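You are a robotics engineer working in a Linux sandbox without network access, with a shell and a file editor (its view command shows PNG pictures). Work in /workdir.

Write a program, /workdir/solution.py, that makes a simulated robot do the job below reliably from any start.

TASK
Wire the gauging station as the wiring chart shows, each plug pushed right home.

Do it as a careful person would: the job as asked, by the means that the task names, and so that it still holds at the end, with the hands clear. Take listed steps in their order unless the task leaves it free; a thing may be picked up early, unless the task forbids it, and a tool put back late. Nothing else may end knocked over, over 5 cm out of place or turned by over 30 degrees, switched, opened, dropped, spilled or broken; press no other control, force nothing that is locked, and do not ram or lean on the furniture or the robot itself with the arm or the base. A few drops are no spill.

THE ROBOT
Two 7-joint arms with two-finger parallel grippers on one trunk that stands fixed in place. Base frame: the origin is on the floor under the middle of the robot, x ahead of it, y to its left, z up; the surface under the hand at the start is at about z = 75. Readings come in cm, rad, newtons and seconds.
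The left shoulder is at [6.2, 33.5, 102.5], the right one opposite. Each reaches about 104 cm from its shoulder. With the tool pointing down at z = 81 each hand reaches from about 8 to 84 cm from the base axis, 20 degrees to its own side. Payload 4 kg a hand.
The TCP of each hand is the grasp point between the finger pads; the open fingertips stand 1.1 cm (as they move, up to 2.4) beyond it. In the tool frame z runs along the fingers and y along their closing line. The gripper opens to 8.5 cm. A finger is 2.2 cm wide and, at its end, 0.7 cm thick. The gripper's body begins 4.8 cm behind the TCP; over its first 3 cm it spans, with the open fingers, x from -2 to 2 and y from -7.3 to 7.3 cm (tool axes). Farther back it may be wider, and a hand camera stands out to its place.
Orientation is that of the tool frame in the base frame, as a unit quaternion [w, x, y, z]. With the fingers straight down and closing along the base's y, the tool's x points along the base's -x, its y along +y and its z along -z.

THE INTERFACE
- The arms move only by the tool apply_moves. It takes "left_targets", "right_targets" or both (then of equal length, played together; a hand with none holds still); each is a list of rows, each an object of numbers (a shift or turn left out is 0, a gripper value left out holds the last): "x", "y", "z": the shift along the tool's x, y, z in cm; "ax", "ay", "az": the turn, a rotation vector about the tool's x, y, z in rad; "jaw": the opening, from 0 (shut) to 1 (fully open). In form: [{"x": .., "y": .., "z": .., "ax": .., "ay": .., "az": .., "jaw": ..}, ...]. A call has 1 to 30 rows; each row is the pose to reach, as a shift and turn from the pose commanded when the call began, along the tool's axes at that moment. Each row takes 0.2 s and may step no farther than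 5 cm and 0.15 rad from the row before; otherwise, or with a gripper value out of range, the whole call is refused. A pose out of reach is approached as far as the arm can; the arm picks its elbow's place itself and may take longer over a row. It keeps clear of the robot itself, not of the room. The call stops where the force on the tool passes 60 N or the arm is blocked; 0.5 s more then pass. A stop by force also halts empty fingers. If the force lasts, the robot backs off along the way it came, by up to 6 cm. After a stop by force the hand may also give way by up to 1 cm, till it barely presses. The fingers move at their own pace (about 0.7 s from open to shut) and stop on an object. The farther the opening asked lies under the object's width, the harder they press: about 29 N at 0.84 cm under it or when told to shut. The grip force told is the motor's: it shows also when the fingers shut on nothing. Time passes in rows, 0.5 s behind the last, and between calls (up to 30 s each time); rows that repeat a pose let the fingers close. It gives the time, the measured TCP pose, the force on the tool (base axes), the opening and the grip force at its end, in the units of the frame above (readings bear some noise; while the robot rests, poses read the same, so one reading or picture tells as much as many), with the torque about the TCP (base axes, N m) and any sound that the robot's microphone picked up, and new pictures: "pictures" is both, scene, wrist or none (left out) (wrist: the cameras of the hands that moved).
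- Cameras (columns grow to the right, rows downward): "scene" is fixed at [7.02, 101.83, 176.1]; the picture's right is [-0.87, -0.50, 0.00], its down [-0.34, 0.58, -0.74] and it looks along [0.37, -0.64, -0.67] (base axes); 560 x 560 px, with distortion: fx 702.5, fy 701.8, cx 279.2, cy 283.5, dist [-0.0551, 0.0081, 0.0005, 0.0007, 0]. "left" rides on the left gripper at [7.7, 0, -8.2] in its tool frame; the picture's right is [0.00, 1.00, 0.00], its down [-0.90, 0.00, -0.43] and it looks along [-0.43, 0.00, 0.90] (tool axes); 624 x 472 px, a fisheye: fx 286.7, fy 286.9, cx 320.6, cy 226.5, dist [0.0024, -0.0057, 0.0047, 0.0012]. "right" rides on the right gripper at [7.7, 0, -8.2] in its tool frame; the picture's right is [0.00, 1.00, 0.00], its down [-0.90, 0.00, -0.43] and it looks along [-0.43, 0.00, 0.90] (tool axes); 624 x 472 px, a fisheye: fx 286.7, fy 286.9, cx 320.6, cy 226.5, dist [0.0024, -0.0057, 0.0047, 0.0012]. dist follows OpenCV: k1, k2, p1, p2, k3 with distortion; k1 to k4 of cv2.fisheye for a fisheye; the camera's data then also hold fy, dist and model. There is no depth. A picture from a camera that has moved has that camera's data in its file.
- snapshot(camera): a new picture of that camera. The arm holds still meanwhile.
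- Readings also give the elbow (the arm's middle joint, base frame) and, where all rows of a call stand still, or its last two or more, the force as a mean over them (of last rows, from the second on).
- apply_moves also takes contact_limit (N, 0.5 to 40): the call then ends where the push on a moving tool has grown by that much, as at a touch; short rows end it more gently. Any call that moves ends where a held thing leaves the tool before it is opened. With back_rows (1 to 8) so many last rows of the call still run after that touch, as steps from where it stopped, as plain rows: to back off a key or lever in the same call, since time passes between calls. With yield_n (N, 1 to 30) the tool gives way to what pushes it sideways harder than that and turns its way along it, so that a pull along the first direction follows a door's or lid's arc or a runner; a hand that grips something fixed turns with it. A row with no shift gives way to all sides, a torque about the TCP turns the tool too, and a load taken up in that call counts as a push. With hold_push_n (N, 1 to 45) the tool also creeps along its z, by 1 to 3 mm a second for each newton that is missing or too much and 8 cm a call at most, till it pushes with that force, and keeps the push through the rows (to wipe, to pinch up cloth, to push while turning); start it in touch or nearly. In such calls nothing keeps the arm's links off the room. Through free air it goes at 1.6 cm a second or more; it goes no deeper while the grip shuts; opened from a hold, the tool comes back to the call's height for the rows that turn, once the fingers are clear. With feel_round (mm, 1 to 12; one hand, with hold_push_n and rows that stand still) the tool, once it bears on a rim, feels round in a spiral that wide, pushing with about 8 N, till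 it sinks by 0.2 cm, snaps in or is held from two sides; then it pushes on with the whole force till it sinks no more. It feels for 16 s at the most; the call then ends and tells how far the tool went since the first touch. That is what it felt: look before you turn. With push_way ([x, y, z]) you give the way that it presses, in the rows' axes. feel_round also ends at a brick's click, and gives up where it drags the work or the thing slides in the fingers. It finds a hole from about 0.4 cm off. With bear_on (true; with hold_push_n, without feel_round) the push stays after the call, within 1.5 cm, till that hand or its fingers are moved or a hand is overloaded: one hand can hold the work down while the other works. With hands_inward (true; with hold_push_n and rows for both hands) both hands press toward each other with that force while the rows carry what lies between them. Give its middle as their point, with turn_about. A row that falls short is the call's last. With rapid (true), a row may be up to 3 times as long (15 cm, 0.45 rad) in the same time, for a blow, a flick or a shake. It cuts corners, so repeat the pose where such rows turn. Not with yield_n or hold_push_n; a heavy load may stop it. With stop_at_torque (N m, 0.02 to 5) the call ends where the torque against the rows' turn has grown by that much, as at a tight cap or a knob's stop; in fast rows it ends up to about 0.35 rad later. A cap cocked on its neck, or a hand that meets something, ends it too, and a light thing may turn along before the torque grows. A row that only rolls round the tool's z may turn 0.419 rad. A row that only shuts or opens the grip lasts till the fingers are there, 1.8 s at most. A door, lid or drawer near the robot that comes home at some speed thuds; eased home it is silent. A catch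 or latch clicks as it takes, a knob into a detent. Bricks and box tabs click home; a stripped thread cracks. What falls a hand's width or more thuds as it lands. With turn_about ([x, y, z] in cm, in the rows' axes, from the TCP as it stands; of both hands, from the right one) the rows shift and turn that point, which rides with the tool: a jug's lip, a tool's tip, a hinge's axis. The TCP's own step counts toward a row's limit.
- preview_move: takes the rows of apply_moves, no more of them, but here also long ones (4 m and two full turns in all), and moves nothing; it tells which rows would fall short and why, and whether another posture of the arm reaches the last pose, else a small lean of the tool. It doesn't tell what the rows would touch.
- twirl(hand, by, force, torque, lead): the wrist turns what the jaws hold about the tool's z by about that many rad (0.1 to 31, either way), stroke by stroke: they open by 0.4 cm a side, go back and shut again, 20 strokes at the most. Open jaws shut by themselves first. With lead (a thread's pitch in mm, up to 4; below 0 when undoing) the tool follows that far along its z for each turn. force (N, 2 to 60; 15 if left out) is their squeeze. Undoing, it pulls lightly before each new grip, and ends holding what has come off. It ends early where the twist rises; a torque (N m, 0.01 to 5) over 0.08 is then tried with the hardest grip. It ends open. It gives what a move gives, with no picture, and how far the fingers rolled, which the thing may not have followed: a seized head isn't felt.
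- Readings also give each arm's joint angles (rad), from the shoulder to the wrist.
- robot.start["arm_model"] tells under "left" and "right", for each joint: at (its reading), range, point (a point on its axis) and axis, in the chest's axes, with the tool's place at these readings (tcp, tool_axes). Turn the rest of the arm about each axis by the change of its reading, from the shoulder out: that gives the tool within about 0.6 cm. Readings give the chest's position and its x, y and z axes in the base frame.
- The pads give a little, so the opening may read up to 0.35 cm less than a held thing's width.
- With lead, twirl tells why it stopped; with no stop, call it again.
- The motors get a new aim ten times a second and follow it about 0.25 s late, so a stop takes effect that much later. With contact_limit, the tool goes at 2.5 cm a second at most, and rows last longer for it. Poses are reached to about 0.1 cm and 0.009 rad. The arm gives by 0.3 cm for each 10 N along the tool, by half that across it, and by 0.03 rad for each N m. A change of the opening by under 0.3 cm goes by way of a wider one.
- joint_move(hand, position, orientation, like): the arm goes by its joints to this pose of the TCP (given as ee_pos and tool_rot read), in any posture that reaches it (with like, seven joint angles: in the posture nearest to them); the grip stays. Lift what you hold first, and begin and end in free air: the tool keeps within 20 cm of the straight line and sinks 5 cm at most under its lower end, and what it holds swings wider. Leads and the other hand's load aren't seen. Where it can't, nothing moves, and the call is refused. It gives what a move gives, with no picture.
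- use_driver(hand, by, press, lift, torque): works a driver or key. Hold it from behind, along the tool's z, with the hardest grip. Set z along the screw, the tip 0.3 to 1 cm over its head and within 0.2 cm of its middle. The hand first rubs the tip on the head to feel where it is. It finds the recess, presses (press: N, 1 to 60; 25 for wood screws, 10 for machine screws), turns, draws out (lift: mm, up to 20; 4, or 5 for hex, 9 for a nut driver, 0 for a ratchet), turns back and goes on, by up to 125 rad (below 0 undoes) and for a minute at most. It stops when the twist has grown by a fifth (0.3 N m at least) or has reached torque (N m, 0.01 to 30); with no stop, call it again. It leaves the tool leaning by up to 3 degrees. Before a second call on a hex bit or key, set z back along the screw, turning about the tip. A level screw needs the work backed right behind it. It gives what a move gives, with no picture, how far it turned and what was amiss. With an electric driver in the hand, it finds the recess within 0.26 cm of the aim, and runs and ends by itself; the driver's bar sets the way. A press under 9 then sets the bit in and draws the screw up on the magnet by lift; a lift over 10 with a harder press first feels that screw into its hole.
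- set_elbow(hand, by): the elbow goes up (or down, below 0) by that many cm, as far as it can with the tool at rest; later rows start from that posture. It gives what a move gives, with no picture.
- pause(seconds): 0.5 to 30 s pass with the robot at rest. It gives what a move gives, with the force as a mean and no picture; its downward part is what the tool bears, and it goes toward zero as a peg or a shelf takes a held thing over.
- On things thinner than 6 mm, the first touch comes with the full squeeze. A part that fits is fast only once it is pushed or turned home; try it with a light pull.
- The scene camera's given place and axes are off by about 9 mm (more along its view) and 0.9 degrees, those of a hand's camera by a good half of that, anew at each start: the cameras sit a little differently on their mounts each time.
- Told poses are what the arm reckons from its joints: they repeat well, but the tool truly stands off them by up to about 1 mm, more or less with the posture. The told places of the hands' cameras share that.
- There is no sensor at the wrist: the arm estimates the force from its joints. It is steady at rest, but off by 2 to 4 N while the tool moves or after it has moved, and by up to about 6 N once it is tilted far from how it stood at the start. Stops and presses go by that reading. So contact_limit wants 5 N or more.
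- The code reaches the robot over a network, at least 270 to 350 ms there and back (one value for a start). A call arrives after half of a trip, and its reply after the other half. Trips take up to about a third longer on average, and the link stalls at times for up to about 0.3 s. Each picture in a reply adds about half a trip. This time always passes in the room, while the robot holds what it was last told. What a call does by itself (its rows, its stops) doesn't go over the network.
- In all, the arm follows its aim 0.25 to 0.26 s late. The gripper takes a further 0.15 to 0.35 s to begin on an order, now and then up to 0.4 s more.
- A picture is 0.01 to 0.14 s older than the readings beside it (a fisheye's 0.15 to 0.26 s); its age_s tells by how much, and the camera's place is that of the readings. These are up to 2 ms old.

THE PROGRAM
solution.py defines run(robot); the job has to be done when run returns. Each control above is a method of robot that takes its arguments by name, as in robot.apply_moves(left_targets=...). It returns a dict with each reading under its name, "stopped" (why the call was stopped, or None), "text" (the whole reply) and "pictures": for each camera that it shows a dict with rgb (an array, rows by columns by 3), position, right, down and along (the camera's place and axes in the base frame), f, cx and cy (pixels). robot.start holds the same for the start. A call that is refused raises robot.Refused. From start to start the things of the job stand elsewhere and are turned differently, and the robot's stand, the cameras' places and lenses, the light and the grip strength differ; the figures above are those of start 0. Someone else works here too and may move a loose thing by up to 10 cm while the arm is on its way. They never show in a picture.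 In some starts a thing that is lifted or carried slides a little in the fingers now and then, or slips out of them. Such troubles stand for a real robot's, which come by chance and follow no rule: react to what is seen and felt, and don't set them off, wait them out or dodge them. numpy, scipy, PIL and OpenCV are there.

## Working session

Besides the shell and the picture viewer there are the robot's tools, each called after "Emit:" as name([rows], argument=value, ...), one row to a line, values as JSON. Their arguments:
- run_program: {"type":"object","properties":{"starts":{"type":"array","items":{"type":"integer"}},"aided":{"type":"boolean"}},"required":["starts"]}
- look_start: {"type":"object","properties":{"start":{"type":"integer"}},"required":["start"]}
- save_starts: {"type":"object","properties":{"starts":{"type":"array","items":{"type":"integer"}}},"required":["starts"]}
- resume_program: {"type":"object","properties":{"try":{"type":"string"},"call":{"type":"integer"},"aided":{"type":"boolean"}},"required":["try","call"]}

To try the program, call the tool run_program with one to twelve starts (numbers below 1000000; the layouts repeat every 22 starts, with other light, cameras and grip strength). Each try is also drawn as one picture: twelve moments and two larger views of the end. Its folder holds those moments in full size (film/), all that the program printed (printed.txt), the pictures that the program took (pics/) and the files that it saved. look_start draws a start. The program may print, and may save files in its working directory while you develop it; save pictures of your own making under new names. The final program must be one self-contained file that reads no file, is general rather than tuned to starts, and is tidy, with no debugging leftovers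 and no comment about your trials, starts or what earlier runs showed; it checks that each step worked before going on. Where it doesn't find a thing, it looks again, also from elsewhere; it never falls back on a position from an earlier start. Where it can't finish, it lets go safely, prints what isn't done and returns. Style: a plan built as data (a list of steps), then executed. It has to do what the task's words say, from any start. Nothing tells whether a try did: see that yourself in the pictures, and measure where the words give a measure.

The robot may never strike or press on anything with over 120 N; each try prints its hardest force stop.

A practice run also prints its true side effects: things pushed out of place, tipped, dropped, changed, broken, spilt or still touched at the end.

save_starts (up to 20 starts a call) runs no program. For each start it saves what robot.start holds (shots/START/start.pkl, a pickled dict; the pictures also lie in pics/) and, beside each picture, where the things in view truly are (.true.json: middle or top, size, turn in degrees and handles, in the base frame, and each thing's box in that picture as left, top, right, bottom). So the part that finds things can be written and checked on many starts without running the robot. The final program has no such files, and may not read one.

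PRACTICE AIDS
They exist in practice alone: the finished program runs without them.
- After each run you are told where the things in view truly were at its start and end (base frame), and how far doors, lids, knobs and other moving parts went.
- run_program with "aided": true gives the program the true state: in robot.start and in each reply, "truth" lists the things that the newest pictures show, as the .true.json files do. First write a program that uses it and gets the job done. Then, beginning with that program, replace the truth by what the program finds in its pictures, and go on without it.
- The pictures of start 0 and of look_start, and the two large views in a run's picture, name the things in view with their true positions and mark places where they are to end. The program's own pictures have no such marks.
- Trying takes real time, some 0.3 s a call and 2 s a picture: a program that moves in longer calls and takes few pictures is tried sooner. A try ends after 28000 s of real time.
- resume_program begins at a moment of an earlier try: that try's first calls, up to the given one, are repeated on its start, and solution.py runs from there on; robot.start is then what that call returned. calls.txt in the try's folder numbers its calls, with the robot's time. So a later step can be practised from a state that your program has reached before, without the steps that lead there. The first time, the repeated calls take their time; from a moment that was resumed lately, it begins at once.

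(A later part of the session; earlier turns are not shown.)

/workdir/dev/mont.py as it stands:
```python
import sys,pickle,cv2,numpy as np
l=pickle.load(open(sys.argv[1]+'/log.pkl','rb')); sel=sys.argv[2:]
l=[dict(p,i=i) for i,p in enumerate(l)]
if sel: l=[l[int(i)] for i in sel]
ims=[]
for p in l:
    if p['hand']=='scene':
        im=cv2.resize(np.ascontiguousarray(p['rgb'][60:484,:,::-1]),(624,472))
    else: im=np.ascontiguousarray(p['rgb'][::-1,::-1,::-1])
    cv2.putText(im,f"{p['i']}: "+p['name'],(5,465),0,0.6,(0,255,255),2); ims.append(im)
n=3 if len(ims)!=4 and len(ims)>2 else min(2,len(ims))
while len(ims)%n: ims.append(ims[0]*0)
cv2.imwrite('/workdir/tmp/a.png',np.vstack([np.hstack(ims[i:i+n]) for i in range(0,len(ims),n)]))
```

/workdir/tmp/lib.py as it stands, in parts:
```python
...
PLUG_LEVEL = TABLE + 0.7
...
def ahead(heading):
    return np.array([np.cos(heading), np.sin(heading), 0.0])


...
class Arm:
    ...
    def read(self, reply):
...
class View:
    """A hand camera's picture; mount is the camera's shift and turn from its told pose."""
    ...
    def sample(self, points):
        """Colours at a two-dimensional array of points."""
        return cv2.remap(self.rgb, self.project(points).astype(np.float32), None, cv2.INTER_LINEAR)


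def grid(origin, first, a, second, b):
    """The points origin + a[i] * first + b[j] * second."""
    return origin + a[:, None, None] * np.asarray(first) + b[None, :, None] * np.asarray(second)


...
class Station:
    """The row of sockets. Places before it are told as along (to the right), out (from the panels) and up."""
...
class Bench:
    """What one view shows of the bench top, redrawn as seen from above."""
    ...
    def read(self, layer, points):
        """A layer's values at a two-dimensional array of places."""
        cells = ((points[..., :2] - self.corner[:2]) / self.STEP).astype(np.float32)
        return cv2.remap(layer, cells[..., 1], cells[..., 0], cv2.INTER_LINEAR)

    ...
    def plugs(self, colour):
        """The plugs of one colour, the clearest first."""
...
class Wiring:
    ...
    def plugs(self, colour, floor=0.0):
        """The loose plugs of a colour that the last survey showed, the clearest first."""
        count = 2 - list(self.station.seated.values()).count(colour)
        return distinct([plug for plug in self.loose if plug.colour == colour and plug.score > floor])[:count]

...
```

```bash
cd /workdir; grep '##' runs/013_start0/trace.txt | cut -c1-170
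```

```text
## yellow ['probe B', 'unit 4'] [([20.4, 2.7], 1.5, 0.76), ([75.3, 2.5], -1.5, 0.81)]
## hover (array([ 0.05, -0.15,  0.  ]), -0.06, 0.96)
## cover 0.0 beside 0.69 0.06
## closed 0.45 0.0 1.41
## tow [72.13 30.   40.16] 0.2
## insert unit 4 True [0.37 0.07 0.12]
## yellow ['probe B'] [([49.4, 16.7], 0.5, 0.84)]
## hover (array([0.45, 0.2 , 0.  ]), 0.02, 0.95)
## cover 0.0 beside 1.0 1.0
## closed 0.45 0.0 1.41
## insert probe B True [ 0.48  0.01 -0.14]
## black ['unit start', 'start sensor'] [([-5.2, 5.4], 1.5, 0.95), ([49.8, 6.4], -1.6, 0.94)]
## hover (array([0.1, 0.3, 0. ]), 0.04, 0.85)
## cover 0.0 beside 0.0 0.0
## closed 0.15 0.0 1.41
## tow [-5.74 30.   37.44] 0.2
## lay down [41.  23.   0.7] -0.0
## black ['unit start', 'start sensor'] [([19.1, 8.0], -0.8, 0.92), ([41.5, 23.3], -0.2, 0.72)]
## hover (array([0.25, 0.  , 0.  ]), 0.02, 0.84)
## cover 0.0 beside 0.0 0.0
## closed 0.15 0.0 1.41
## insert unit start True [ 0.44 -0.02  0.11]
## black ['start sensor'] [([42.1, 23.4], -0.5, 0.72)]
## hover (array([ 0.35, -0.1 ,  0.  ]), 0.07, 0.85)
## cover 0.0 beside 0.02 0.4
## closed 0.15 0.0 1.41
## insert start sensor False [-0.16 -0.02  0.22]
## blue ['probe D', 'unit 3'] [([16.0, 17.3], 1.5, 0.86), ([70.6, 15.8], -1.5, 0.86)]
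## hover (array([ 0. , -0.2,  0. ]), 0.0, 0.97)
## cover 0.0 beside 0.42 0.08
## closed 0.15 0.0 1.41
## insert unit 3 True [0.37 0.06 0.12]
## blue ['probe D'] [([18.4, 16.5], 1.5, 0.74)]
## hover (array([-0.05,  0.1 ,  0.  ]), -0.02, 0.97)
## cover 0.0 beside 1.0 1.0
## closed 0.45 0.0 1.44
## insert probe D True [0.29 0.04 0.13]
## red ['probe A', 'unit 2'] [([0.7, 17.4], 1.5, 0.94), ([55.6, 18.3], -1.6, 0.93)]
## hover (array([-0.05, -0.3 ,  0.  ]), 0.0, 0.97)
## cover 0.0 beside 0.38 0.05
## closed 0.15 0.0 1.41
## insert unit 2 True [0.31 0.05 0.09]
## red ['probe A'] [([3.6, 18.6], 1.7, 0.93)]
## hover (array([0.  , 0.25, 0.  ]), -0.01, 0.97)
## cover 0.0 beside 0.1 0.0
## closed 0.15 0.0 1.41
## insert probe A True [ 0.32 -0.03  0.13]
## green ['probe C', 'unit 1'] [([-10.7, 21.1], 1.4, 0.93), ([43.0, 33.1], -1.8, 0.87)]
## hover (array([-0.1 , -0.55,  0.  ]), 0.04, 0.97)
## cover 0.0 beside 0.31 0.0
## closed 0.15 0.0 1.41
## insert unit 1 True [0.44 0.01 0.13]
## green ['probe C'] [([-7.7, 21.8], 1.4, 0.94)]
## hover (array([0.1 , 0.25, 0.  ]), 0.0, 0.97)
## cover 0.0 beside 0.03 0.0
## closed 0.15 0.0 1.41
## insert probe C True [ 0.38 -0.01  0.19]
## white ['unit lamp', 'signal lamp'] [([12.3, 23.7], 1.4, 0.83), ([67.3, 26.2], -1.6, 0.9)]
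## hover (array([0.05, 0.4 , 0.  ]), 0.02, 0.84)
## cover 0.0 beside 1.0 1.0
## closed 0.45 0.0 1.41
## insert unit lamp True [0.51 0.04 0.1 ]
## white ['signal lamp'] [([64.5, 26.1], -1.6, 0.89)]
## hover (array([-0.05, -0.35,  0.  ]), 0.0, 0.94)
## cover 0.0 beside 0.24 0.0
## closed 0.15 0.0 1.41
## insert signal lamp True [0.46 0.03 0.04]
## NOT DONE: []
```

View /workdir/runs/013_start0/film.png

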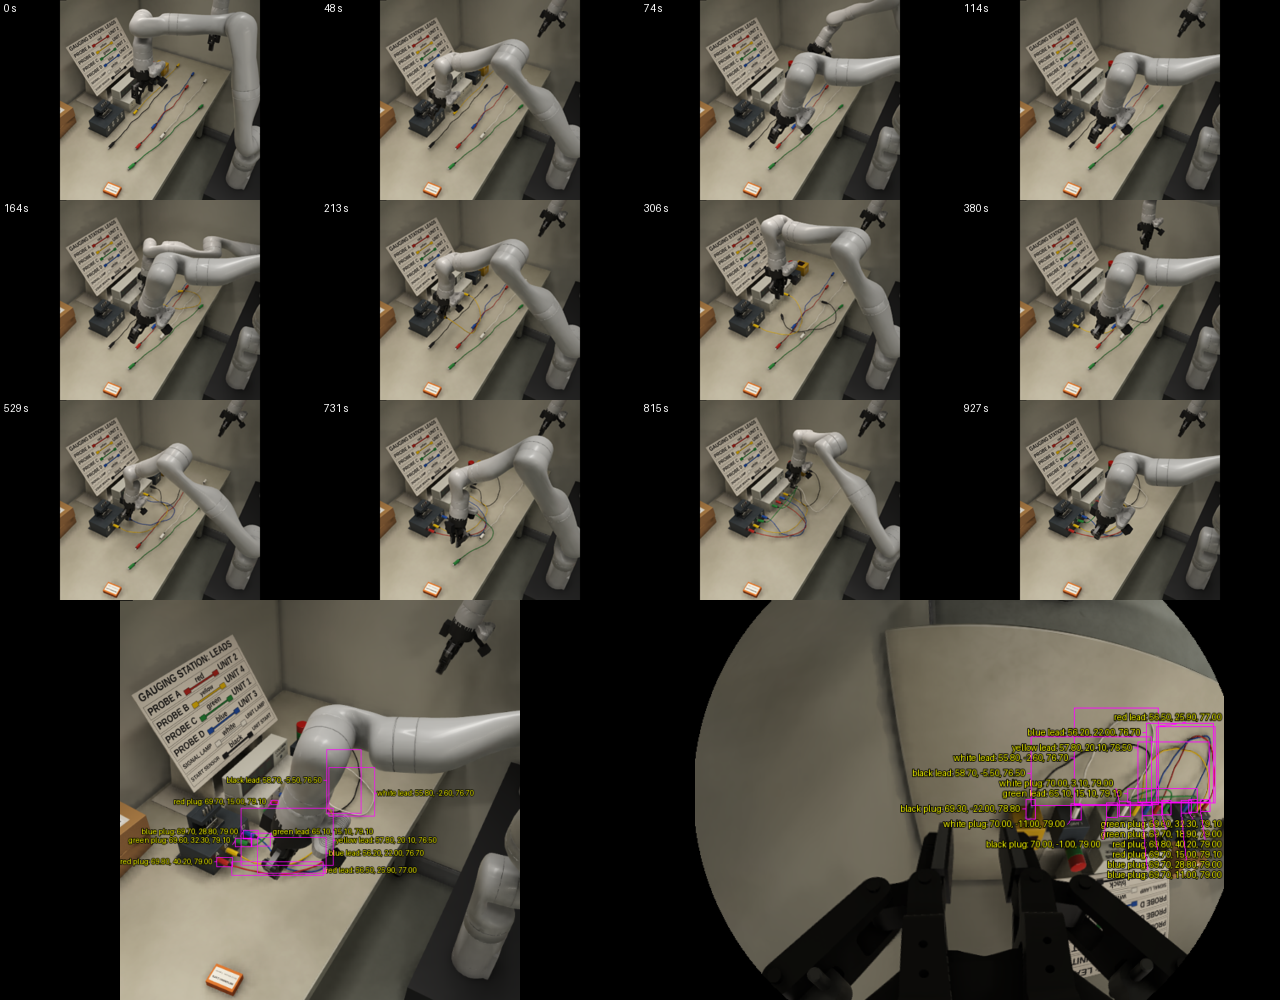

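```bash
cd /workdir; grep -B7 -A6 'insert start sensor False' runs/013_start0/trace.txt | cut -c1-420; grep ' pic ' runs/013_start0/trace.txt | tail -42 | awk '{printf "%s:%s:%s ", $3,$4,$5}'; echo; grep -B5 -A4 'insert probe C' runs/013_start0/trace.txt | cut -c1-260; python dev/mont.py runs/013_start0 -4 -3 -2 -1
```

```text
155 398.5 apply right [47.72 -1.67 91.13] F [-1.8  1.5 -2.4] w 1.41 lean 0.50 ey -8 pick 
156 402.2 joint right [ 63.81 -21.94  90.95] F [-2.9  1.7 -1. ] w 1.41 lean 0.33 ey -21 insert>travel 
157 pic 31 right insert
158 404.3 apply right [ 66.84 -21.95  86.7 ] F [-2.7  0.3 -1.6] w 1.41 lean 0.38 ey -19 insert 
159 407.5 apply right [ 66.79 -21.9   81.17] F [-1.5 -1.5  0.4] w 1.41 lean 0.37 ey -19 insert 
160 408.6 apply right [ 66.8  -21.89  81.22] F [-1.5 -1.8  0.3] w 1.41 lean 0.37 ey -19 insert 
161 413.1 apply right [ 68.85 -21.93  81.43] F [-5.2 -0.6 -1.5] w 1.41 lean 0.41 ey -19 insert ['the right tool went since the first touch: [0.68, -0.01, 0.22]', 'stopped in row 3 (right hand): it sank and bears again, or is held from two sides; the commanded pose is now the measured one']
## insert start sensor False [-0.16 -0.02  0.22]
162 415.7 apply right [ 68.65 -21.93  81.42] F [-6.2 -1.4  0.6] w 1.41 lean 0.40 ey -19 insert ["stopped in row 8 (right hand): the force on the tool changed by as much as was asked; the commanded pose now lies on the row's line, as far along as t"]
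163 417.1 apply right [ 68.93 -21.9   81.47] F [-24.7  -2.3   8. ] w 1.41 lean 0.41 ey -19 insert 
164 419.5 apply right [ 68.95 -21.88  81.43] F [-1.9  0.6 -2.4] w 2.49 lean 0.42 ey -19 insert>release 
165 421.0 apply right [ 69.79 -21.95  85.29] F [-1.6  0.2 -1.1] w 2.49 lean 0.43 ey -19 insert>release 
166 422.3 apply right [ 69.65 -21.96  90.8 ] F [-2.2  0.4 -1.6] w 2.49 lean 0.44 ey -20 insert>release>rise 
167 424.5 joint right [ 56.05 -15.66 104.82] F [-2.   0.3 -2.5] w 2.49 lean 0.31 ey -20 survey>travel 
23:left:pick>hover 24:left:survey 25:right:survey 26:left:pick>hover 27:left:insert 28:left:survey 29:right:survey 30:right:pick>hover 31:right:insert 32:right:survey 33:left:survey 34:right:pick>hover 35:right:insert 36:right:survey 37:left:pick>hover 38:left:insert 39:left:survey 40:right:survey 41:right:pick>hover 42:right:insert 43:right:survey 44:left:survey 45:left:pick>hover 46:left:insert 47:left:survey 48:right:survey 49:left:pick>hover 50:left:insert 51:left:survey 52:left:pick>hover 53:left:insert 54:left:survey 55:right:survey 56:left:pick>hover 57:left:insert 58:left:survey 59:right:survey 60:right:pick>hover 61:right:insert 62:left:inspect 63:left:inspect 64:right:inspect 
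300 pic 53 left insert
301 751.5 apply left [67.02 32.58 86.47] F [-0.9  1.5  0.1] w 1.41 lean 0.34 ey 41 insert 
302 754.6 apply left [67.02 32.62 80.94] F [-1.2  0.7  1.3] w 1.41 lean 0.33 ey 41 insert 
303 755.7 apply left [67.03 32.62 81.02] F [-0.6  0.   0.8] w 1.41 lean 0.33 ey 41 insert 
304 760.4 apply left [69.61 32.58 81.22] F [-2.4  0.4  0.9] w 1.41 lean 0.37 ey 41 insert ['the left tool went since the first touch: [0.74, 0.01, 0.11]', 'heard: snap', 'stopped in row 3 (left hand): it sank and bears again, or is held from two sides; the com
## insert probe C True [ 0.38 -0.01  0.19]
305 762.5 apply left [69.6  32.58 81.21] F [-1.7  0.3  0.8] w 2.49 lean 0.37 ey 41 insert>release 
306 764.0 apply left [69.61 32.64 85.19] F [-1.5 -0.1 -2. ] w 2.49 lean 0.38 ey 41 insert>release 
307 765.3 apply left [69.66 32.63 90.91] F [-1.2 -0.4 -0.4] w 2.49 lean 0.40 ey 41 insert>release>rise 
308 767.5 joint left [ 56.19  32.84 104.79] F [ 0.5 -0.6  0.1] w 2.49 lean 0.30 ey 39 survey>travel 
```

View /workdir/tmp/a.png

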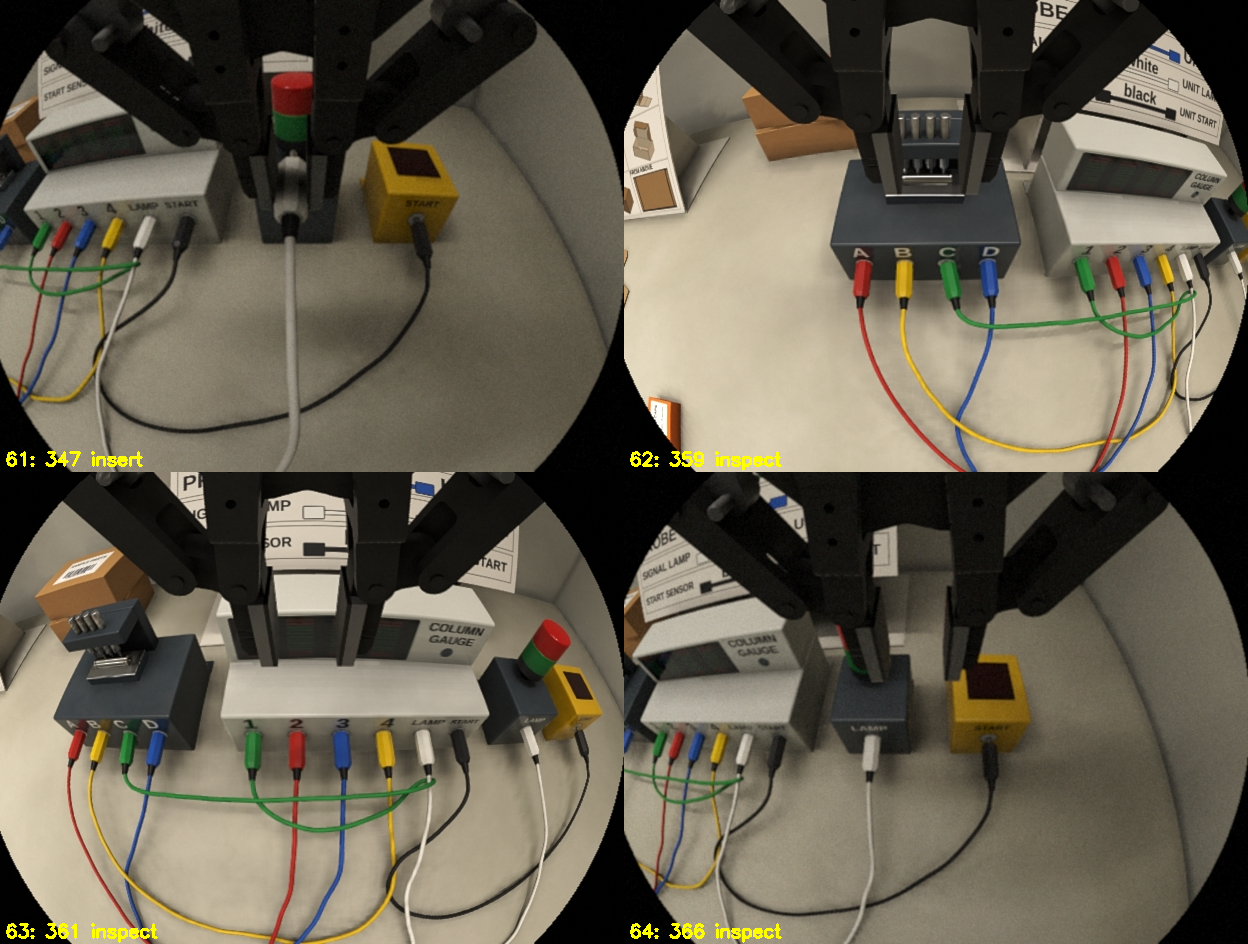

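```bash
cd /workdir; python dev/mont.py runs/013_start0 54 56 57 30 31 32
```

```text
(no output)
```

View /workdir/tmp/a.png

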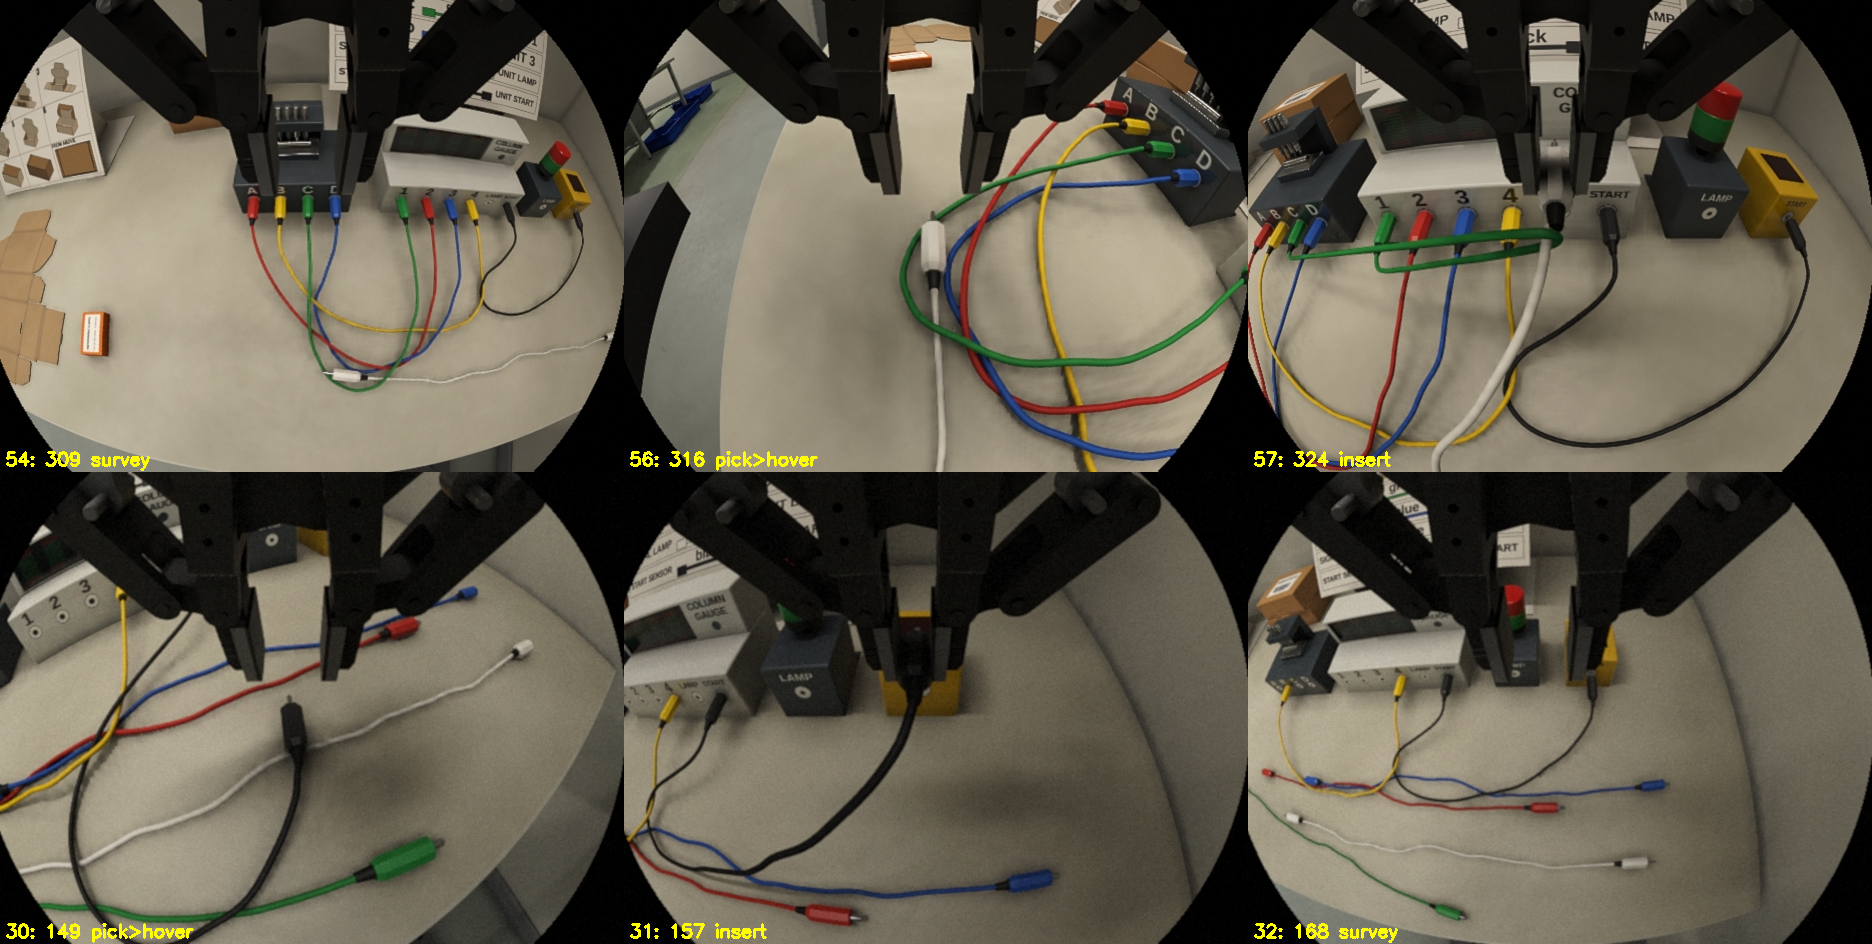

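```bash
cd /workdir; for s in 1 2 11; do echo "--- $s"; grep '##' runs/013_start$s/trace.txt | cut -c4-150 | tr '\n' '|' | sed 's/|\(red\|yellow\|green\|blue\|white\|black\) /\n\1 /g; s/array//g; s/  */ /g'; echo; done
```

```text
--- 1
yellow ['probe B', 'unit 4'] [([14.3, 7.0], 1.5, 0.83), ([69.2, 10.7], -1.6, 0.85)]|hover (([-0.05, -0.25, 0. ]), -0.04, 0.97)|cover 0.0 beside 0.53 0.01|closed 0.45 0.0 1.39|insert unit 4 True [ 0.22 -0.03 0.11]
yellow ['probe B'] [([17.2, 6.0], 1.4, 0.8)]|rake 6.0 0.0
yellow ['probe B'] [([16.6, 10.4], 1.6, 0.81)]|hover (([-0.05, 0.4 , 0. ]), 0.0, 0.96)|cover 0.0 beside 0.32 0.0|closed 0.15 0.0 1.39|insert probe B True [ 0.32 -0.06 0.05]
black ['unit start', 'start sensor'] [([-6.2, 16.7], 1.6, 0.95), ([48.8, 12.1], -1.5, 0.95)]|hover (([-0.05, 0.3 , 0. ]), 0.0, 0.89)|cover 0.0 beside 0.0 0.0|closed 0.15 0.0 1.39|insert unit start True [0.3 0.04 0.09]
black ['start sensor'] [([45.7, 12.9], -1.5, 0.94)]|hover (([-0.15, 0. , 0. ]), -0.04, 0.87)|cover 0.0 beside 0.0 0.0|closed 0.15 0.0 1.39|insert start sensor True [0.33 0. 0.11]
blue ['probe D', 'unit 3'] [([11.7, 15.6], 1.5, 0.74), ([66.8, 17.2], -1.6, 0.89)]|hover (([ 0. , -0.2, 0. ]), 0.0, 0.96)|cover 0.0 beside 0.43 0.02|closed 0.15 0.0 1.39|insert unit 3 True [ 0.22 -0.03 0.07]
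blue ['probe D'] [([15.5, 15.6], 1.6, 0.66)]|hover (([-0.15, 0.1 , 0. ]), 0.02, 0.82)|cover 0.95 beside 1.0 1.0|hover (([-0.05, 0.15, 0. ]), 0.02, 0.95)|combed 0.0|closed 0.45 0.0 1.39|insert probe D True [ 0.33 -0.01 0.01]
red ['probe A', 'unit 2'] [([-2.5, 22.6], 1.6, 0.96), ([52.6, 21.9], -1.6, 0.92)]|hover (([ 0. , -0.4, 0. ]), 0.02, 0.97)|cover 0.0 beside 0.49 0.98|closed 0.15 0.0 1.39|insert unit 2 True [ 0.29 -0.04 0.09]
red ['probe A'] [([0.4, 23.1], 1.7, 0.95)]|hover (([-0.1 , 0.35, 0. ]), 0.0, 0.96)|cover 0.0 beside 0.17 0.0|closed 0.15 0.0 1.39|insert probe A True [ 0.37 -0.06 0.03]
white ['unit lamp', 'signal lamp'] [([6.2, 24.7], 1.6, 0.85), ([61.3, 23.3], -1.6, 0.83)]|hover (([-0.1, 0.4, 0. ]), 0.02, 0.71)|cover 0.0 beside 0.26 0.0|closed 0.15 0.0 1.39|insert unit lamp True [0.35 0.03 0.09]
white ['signal lamp'] [([58.4, 23.2], -1.5, 0.89)]|hover (([ 0. , -0.4, 0. ]), 0.0, 0.95)|cover 0.0 beside 0.27 0.0|closed 0.15 0.0 1.39|insert signal lamp True [ 0.35 -0.01 0.1 ]
green ['probe C', 'unit 1'] [([11.1, 33.9], 1.7, 0.95), ([65.8, 27.4], -1.5, 0.96)]|hover (([ 0.05, -0.25, 0. ]), 0.02, 0.98)|cover 0.0 beside 0.14 0.0|closed 0.15 0.0 1.39|insert unit 1 True [ 0.26 -0.07 0.06]
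green ['probe C'] [([13.9, 33.7], 1.4, 0.94)]|hover (([-0.05, 0.45, 0. ]), -0.02, 0.96)|cover 0.0 beside 0.21 0.57|closed 0.15 0.0 1.39|insert probe C True [ 0.29 -0.1 0.05]|NOT DONE: []|
--- 2
black ['unit start', 'start sensor'] [([-4.9, 8.4], 1.6, 0.97), ([49.1, 4.2], -1.7, 0.93)]|hover (([0.1, 0.3, 0. ]), 0.0, 0.89)|cover 0.0 beside 0.0 0.0|closed 0.15 0.0 1.4|tow [-4.48 30. 38.83] 0.2|insert unit start True [ 0.32 -0.05 0.06]
black ['start sensor'] [([22.6, 19.1], -1.3, 0.9)]|hover (([ 0.25, -0.15, 0. ]), 0.0, 0.78)|cover 0.0 beside 0.0 1.0|closed 0.15 0.0 1.4|insert start sensor True [ 0.32 -0.07 -0.4 ]
blue ['probe D', 'unit 3'] [([48.0, 17.3], -1.3, 0.85), ([60.8, 5.5], -1.4, 0.88)]|hover (([ 0.1 , -0.65, 0. ]), -0.04, 0.83)|cover 0.75 beside 1.0 1.0|hover None|the blue plug is not where it can be taken
blue ['probe D', 'unit 3'] [([53.4, 17.1], -1.3, 0.91), ([61.0, 3.4], -1.7, 0.78)]|hover (([ 0.25, -0.6 , 0. ]), 0.0, 0.93)|cover 0.96 beside 1.0 1.0|hover None|the blue plug is not where it can be taken
blue ['probe D', 'unit 3'] [([57.9, 16.4], -1.3, 0.86), ([61.5, 2.4], -1.6, 0.82)]|hover None|the blue plug is not where it can be taken
yellow ['probe B', 'unit 4'] [([23.1, 11.7], 1.3, 0.73), ([60.5, 4.8], 0.8, 0.81)]|hover (([-0.1, -0.1, 0. ]), 0.02, 0.96)|cover 0.0 beside 0.4 0.15|closed 0.15 0.0 1.4|tow [23.89 30. 55.32] 0.6|insert probe B True [ 0.4 -0.02 0.07]
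yellow ['unit 4'] [([29.0, 23.3], -0.7, 0.73)]|hover (([0.4, 0.1, 0. ]), 0.09, 0.74)|cover 0.0 beside 1.0 1.0|closed 0.45 0.0 1.4|insert unit 4 False [-0.05 -0.34 0.41]|insert unit 4 False [-0.06 0.53 0.83]|insert unit 4 False [-0.04 0.52 0.14]|the yellow plug did not go into unit 4|lay down [35. 11. 0.7] 0.0
yellow ['unit 4'] [([35.2, 10.7], 0.2, 0.72)]|hover (([0.4, 0.1, 0. ]), 0.06, 0.96)|cover 0.0 beside 0.62 0.02|closed 0.45 0.0 1.43|insert unit 4 True [ 0.37 -0.09 0.01]
white ['unit lamp', 'signal lamp'] [([17.8, 24.6], 1.7, 0.86), ([72.6, 14.2], -1.4, 0.96)]|hover None|the white plug is not where it can be taken
white ['unit lamp', 'signal lamp'] [([17.8, 24.6], 1.7, 0.83), ([72.5, 14.2], -1.4, 0.96)]|hover (([-0.05, -0.25, 0. ]), -0.04, 0.89)|cover 0.0 beside 0.26 0.05|closed 0.15 0.0 1.4|insert signal lamp True [ 0.2 -0.13 0.12]
white ['unit lamp'] [([20.6, 24.3], 1.7, 0.88)]|hover None|the white plug is not where it can be taken
white ['unit lamp'] [([20.6, 24.3], 1.7, 0.84)]|hover None|the white plug is not where it can be taken
red ['probe A', 'unit 2'] [([-2.5, 24.5], 1.7, 0.95), ([52.5, 21.6], -1.5, 0.91)]|hover (([ 0.05, -0.35, 0. ]), -0.02, 0.96)|cover 0.0 beside 1.0 1.0|closed 0.45 0.0 1.4|insert unit 2 True [ 0.23 -0.07 0.02]
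red ['probe A'] [([0.4, 24.3], 1.7, 0.95)]|hover (([0.1 , 0.25, 0. ]), -0.02, 0.97)|cover 0.0 beside 0.22 0.0|closed 0.15 0.0 1.4|insert probe A True [ 0.48 -0.04 0.09]
green ['probe C', 'unit 1'] [([8.6, 32.6], 1.7, 0.93), ([63.5, 29.4], -1.5, 0.96)]|hover (([-0.05, 0.4 , 0. ]), 0.0, 0.96)|cover 0.0 beside 0.16 0.04|closed 0.15 0.0 1.4|insert probe C True [ 0.49 -0.05 0.11]
green ['unit 1'] [([50.4, 29.2], -1.7, 0.92)]|hover (([ 0.1, -0.3, 0. ]), 0.02, 0.97)|cover 0.0 beside 0.26 0.01|closed 0.15 0.0 1.4|insert unit 1 True [ 0.32 -0.11 0.18]
blue ['probe D', 'unit 3'] [([31.7, 22.0], -2.2, 0.88), ([61.5, 2.4], -1.6, 0.76)]|hover (([-0.15, -0.2 , 0. ]), -0.02, 0.96)|cover 0.0 beside 0.57 0.07|closed 0.45 0.0 1.43|tow [31.33 30. 58.02] 0.9|the left arm finds no way to [ 32. -6. 133.]|lay down [32. 29. 0.7] 0.0
blue ['probe D', 'unit 3'] [([31.0, 11.6], -0.0, 0.86), ([33.5, 29.8], 0.6, 0.83)]|hover (([0.3, 0.1, 0. ]), 0.02, 0.96)|cover 0.0 beside 0.98 1.0|closed 0.45 0.0 1.4|insert probe D True [ 0.39 -0.01 -0.16]
blue ['unit 3'] [([35.6, 28.6], -0.4, 0.85)]|hover (([ 0.35, -0.1 , 0. ]), 0.02, 0.95)|cover 0.0 beside 0.66 0.86|closed 0.45 0.0 1.4|insert unit 3 True [ 0.31 -0.06 0.09]
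white ['unit lamp'] [([21.3, 24.5], 1.5, 0.84)]|hover (([0.05, 0.6 , 0. ]), 0.02, 0.8)|cover 0.0 beside 1.0 1.0|closed 0.45 0.0 1.43|insert unit lamp True [ 0.58 -0.07 -0.01]|NOT DONE: []|
--- 11
black ['unit start', 'start sensor'] [([-0.2, 5.0], 1.5, 0.97), ([54.8, 5.2], -1.6, 0.9)]|rake 5.2 0.0
black ['unit start', 'start sensor'] [([-0.1, 5.0], 1.5, 0.97), ([54.7, 9.7], -1.6, 0.87)]|hover (([ 0.05, -0.4 , 0. ]), -0.02, 0.77)|cover 0.0 beside 1.0 0.0|closed 0.45 0.0 1.4|tow [54.38 10. 45.31] 0.2|insert start sensor True [ 0.37 -0.05 -0.03]
black ['unit start'] [([30.0, 8.2], 1.2, 0.75)]|hover (([0. , 0.2, 0. ]), -0.06, 0.85)|cover 0.1 beside 0.98 0.0|closed 0.45 0.0 1.4|insert unit start False [-0.42 -0.05 0.66]|insert unit start False [-0.34 0.06 0.8 ]|insert unit start False [-0.8 0.68 -0.44]|the black plug did not go into unit start|lay down [39.5 14. 0.7] -0.0
black ['unit start'] [([39.3, 14.4], -0.2, 0.88)]|hover (([0.35, 0.05, 0. ]), 0.0, 0.86)|cover 0.0 beside 0.0 0.01|closed 0.15 0.0 1.4|insert unit start True [ 0.29 -0.03 0.09]
yellow ['probe B', 'unit 4'] [([15.8, 9.9], 1.6, 0.82), ([70.0, 6.1], -1.2, 0.85)]|hover (([ 0.05, -0.15, 0. ]), -0.02, 0.93)|cover 0.0 beside 0.36 0.0|closed 0.15 0.0 1.4|insert unit 4 True [ 0.23 -0. 0.13]
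yellow ['probe B'] [([21.9, 11.6], 1.7, 0.73)]|hover (([0. , 0.2, 0. ]), 0.0, 0.97)|cover 0.0 beside 0.19 0.0|closed 0.15 0.0 1.4|insert probe B True [ 0.32 -0.05 0.12]
white ['unit lamp', 'signal lamp'] [([17.8, 25.4], 1.6, 0.82), ([71.9, 16.9], -1.4, 0.9)]|hover (([0.15, 0.4 , 0. ]), -0.04, 0.64)|cover 0.0 beside 0.21 1.0|closed 0.15 0.0 1.4|insert unit lamp True [ 0.43 -0.09 0.18]
white ['signal lamp'] [([69.5, 18.0], -1.4, 0.75)]|hover (([-0.15, -0.2 , 0. ]), -0.04, 0.81)|cover 0.0 beside 0.24 0.0|closed 0.15 0.0 1.4|insert signal lamp True [ 0.27 -0.03 0.11]
blue ['probe D', 'unit 3'] [([6.3, 18.5], 1.6, 0.88), ([61.3, 17.7], -1.6, 0.89)]|hover (([ 0. , -0.3, 0. ]), 0.0, 0.97)|cover 0.0 beside 0.37 0.07|closed 0.15 0.0 1.4|insert unit 3 True [ 0.29 -0.02 0.08]
blue ['probe D'] [([11.1, 18.3], 1.6, 0.86)]|hover (([0. , 0.3, 0. ]), 0.0, 0.97)|cover 0.0 beside 0.16 0.59|closed 0.15 0.0 1.4|insert probe D True [ 0.31 -0.04 0.13]
red ['probe A', 'unit 2'] [([0.4, 22.4], 1.6, 0.95), ([55.5, 22.3], -1.6, 0.94)]|hover (([-0.1, -0.4, 0. ]), 0.0, 0.98)|cover 0.0 beside 0.25 0.0|closed 0.15 0.0 1.4|insert unit 2 True [ 0.3 -0.01 0.13]
red ['probe A'] [([4.0, 22.5], 1.5, 0.95)]|hover (([0. , 0.25, 0. ]), 0.0, 0.97)|cover 0.0 beside 0.2 0.0|closed 0.15 0.0 1.4|insert probe A True [ 0.34 -0.08 0.13]
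green ['probe C', 'unit 1'] [([4.1, 30.4], 1.6, 0.96), ([59.1, 31.7], -1.6, 0.95)]|hover (([-0.05, -0.4 , 0. ]), 0.02, 0.98)|cover 0.0 beside 0.05 0.01|closed 0.15 0.0 1.4|insert unit 1 True [ 0.31 -0. 0.07]
green ['probe C'] [([6.9, 30.7], 1.3, 0.95)]|hover (([0.05, 0.2 , 0. ]), -0.03, 0.97)|cover 0.0 beside 0.02 0.0|closed 0.15 0.0 1.4|insert probe C True [ 0.28 -0.02 0.19]|NOT DONE: []|
```

```bash
cd /workdir; grep ' pic \|##' runs/013_start2/trace.txt | awk '/ pic /{printf "[%s %s %s] ", $3,$4,$5; next} /not|finds/{print $0}' | cut -c1-400 | head -12
```

```text
[0 left find_station] [1 right find_station] [2 left find_station] [3 left find_station] [4 left find_station] [5 left find_station] [6 left find_station] [7 right find_station] [8 right find_station] [9 right find_station] [10 right find_station] [11 right find_station] [12 right survey] [13 left survey] [14 left survey] [15 right survey] [16 left pick>hover] [17 left insert] [18 left survey] [19
[24 right survey] [25 right pick>hover] [26 right pick>hover] ## the blue plug is not where it can be taken
[27 right survey] [28 left survey] [29 left survey] [30 right pick>hover] ## the blue plug is not where it can be taken
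[31 right survey] [32 left pick>hover] [33 left insert] [34 left survey] [35 left pick>hover] [36 left insert] ## the yellow plug did not go into unit 4
[37 left survey] [38 right pick>hover] [39 right insert] [40 right survey] [41 right pick>hover] ## the white plug is not where it can be taken
[42 right survey] [43 right pick>hover] [44 right insert] [45 right survey] [46 right pick>hover] ## the white plug is not where it can be taken
[47 right survey] [48 right pick>hover] ## the white plug is not where it can be taken
[49 right survey] [50 left survey] [51 right pick>hover] [52 right insert] [53 right survey] [54 left survey] [55 right pick>hover] [56 right insert] [57 right survey] [58 left survey] [59 right pick>hover] [60 right insert] [61 right survey] [62 right pick>hover] [63 right insert] [64 right survey] [65 left survey] [66 left survey] [67 left pick>hover] ## the left arm finds no way to [ 32.  -6. 1
[68 left survey] [69 left pick>hover] [70 left insert] [71 left survey] [72 left pick>hover] [73 left insert] [74 left survey] [75 right pick>hover] [76 right insert] [77 left inspect] [78 left inspect] [79 right inspect] [80 right inspect] 
```

```bash
cd /workdir; python dev/mont.py runs/013_start2 12 21 22 23 25 26 35 41 66
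```

```text
(no output)
```

View /workdir/tmp/a.png

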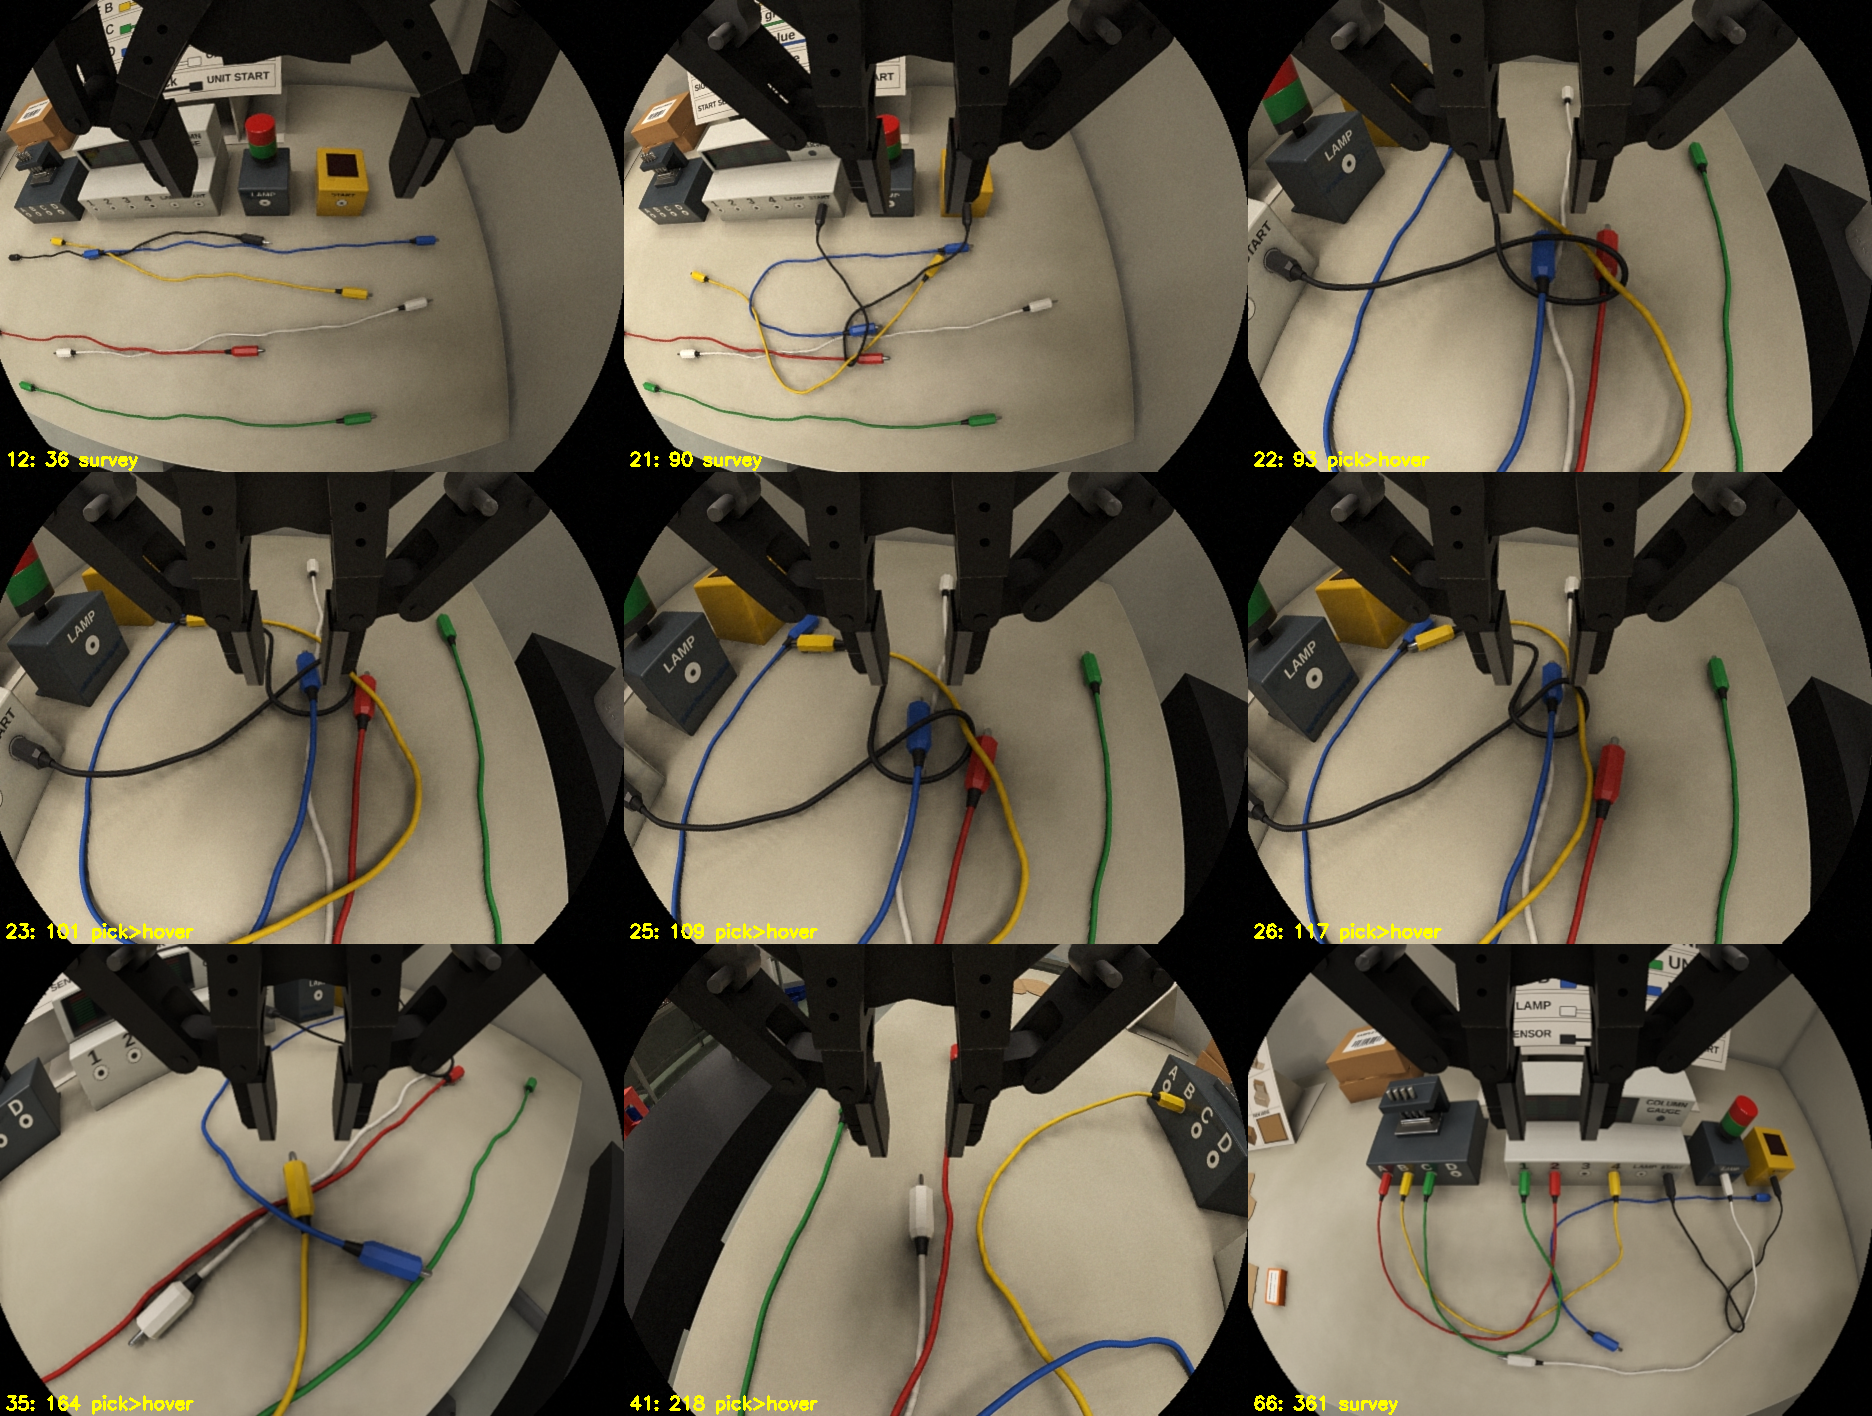

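```bash
cd /workdir; cat > dev/data.py <<'EOF'
import sys,pickle,time,glob,json,re
exec(open('/workdir/tmp/lib.py').read())
np.set_printoptions(precision=2,suppress=True,linewidth=200,legacy='1.25')
def load(run):
    L=pickle.load(open(run+'/log.pkl','rb')); S,M=pickle.load(open(run+'/cal.pkl','rb'))
    S=dict(S); v=list(S.values()); st=Station(v[0],v[-1],S)
    return L,st,M
def under(p):
    h=p['hand']; s=p['state']; w,x,y,z=s[h+'_tool_rot']; R=Rotation.from_quat([x,y,z,w]).as_matrix()
    pos=np.array(s[h+'_ee_pos'])+2.4*R[:,2]
    return np.r_[pos[:2],PLUG_LEVEL],np.arctan2(-R[1,0],-R[0,0])
def hovers(run,colour=None):
    out=[];c=None
    for l in open(run+'/trace.txt'):
        m=re.match(r'## (red|yellow|green|blue|white|black) ',l)
        if m: c=m.group(1)
        m=re.match(r'\d+ pic (\d+) .*hover',l)
        if m and colour in (None,c): out.append((int(m.group(1)),c))
    return out
def show(b,layer=None):
    im=np.clip(np.exp(b.tint)*150,0,255).astype(np.uint8)[...,::-1] if layer is None else np.dstack([np.clip(layer*255,0,255).astype(np.uint8)]*3)
    return np.ascontiguousarray(im[::-1,::-1])
EOF
cat > tmp/t14.py <<'EOF'
exec(open('dev/data.py').read())
rows=[]
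for run in sorted(glob.glob('runs/013_*')):
    L,st,M=load(run)
    for i,c in hovers(run,'white'):
        pos,hd=under(L[i]); v=View(L[i],M[L[i]['hand']])
        b=Bench(v,st,pos,(12,12))
        pts=grid(pos,ahead(hd),np.arange(5,-7,-0.05),ahead(hd-np.pi/2),np.arange(-3,3,0.05))
        raw=v.sample(pts); t=b.read(b.tint,pts)
        g=lambda x:np.dstack([np.clip(x*255,0,255)]*3)
        rows.append(np.vstack([raw[...,::-1],np.clip(np.exp(t*2)*128,0,255)[...,::-1],g(b.read(b.shares['white'],pts)),g(0.5+4*(t[...,2]-t[...,0]))]).astype(np.uint8))
        print(run,i,[round(float(p.score),2) for p in b.plugs('white')],b.read(b.tint,pos[None,None])[0,0])
cv2.imwrite('tmp/a.png',np.hstack(rows))
EOF
python tmp/t14.py
```

```text
runs/013_start0 56 [0.85] [0.35 0.38 0.45]
runs/013_start0 60 [0.95] [0.26 0.27 0.35]
runs/013_start1 56 [0.71] [0.2  0.23 0.29]
runs/013_start1 60 [0.95] [0.33 0.35 0.43]
runs/013_start11 35 [0.66] [0.2  0.22 0.28]
runs/013_start11 39 [0.81] [0.28 0.3  0.36]
runs/013_start2 41 [] [0.17 0.2  0.27]
runs/013_start2 43 [0.89] [0.3  0.34 0.41]
runs/013_start2 46 [] [0.2  0.22 0.3 ]
runs/013_start2 48 [] [0.19 0.21 0.28]
runs/013_start2 75 [0.8] [0.23 0.25 0.32]
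```

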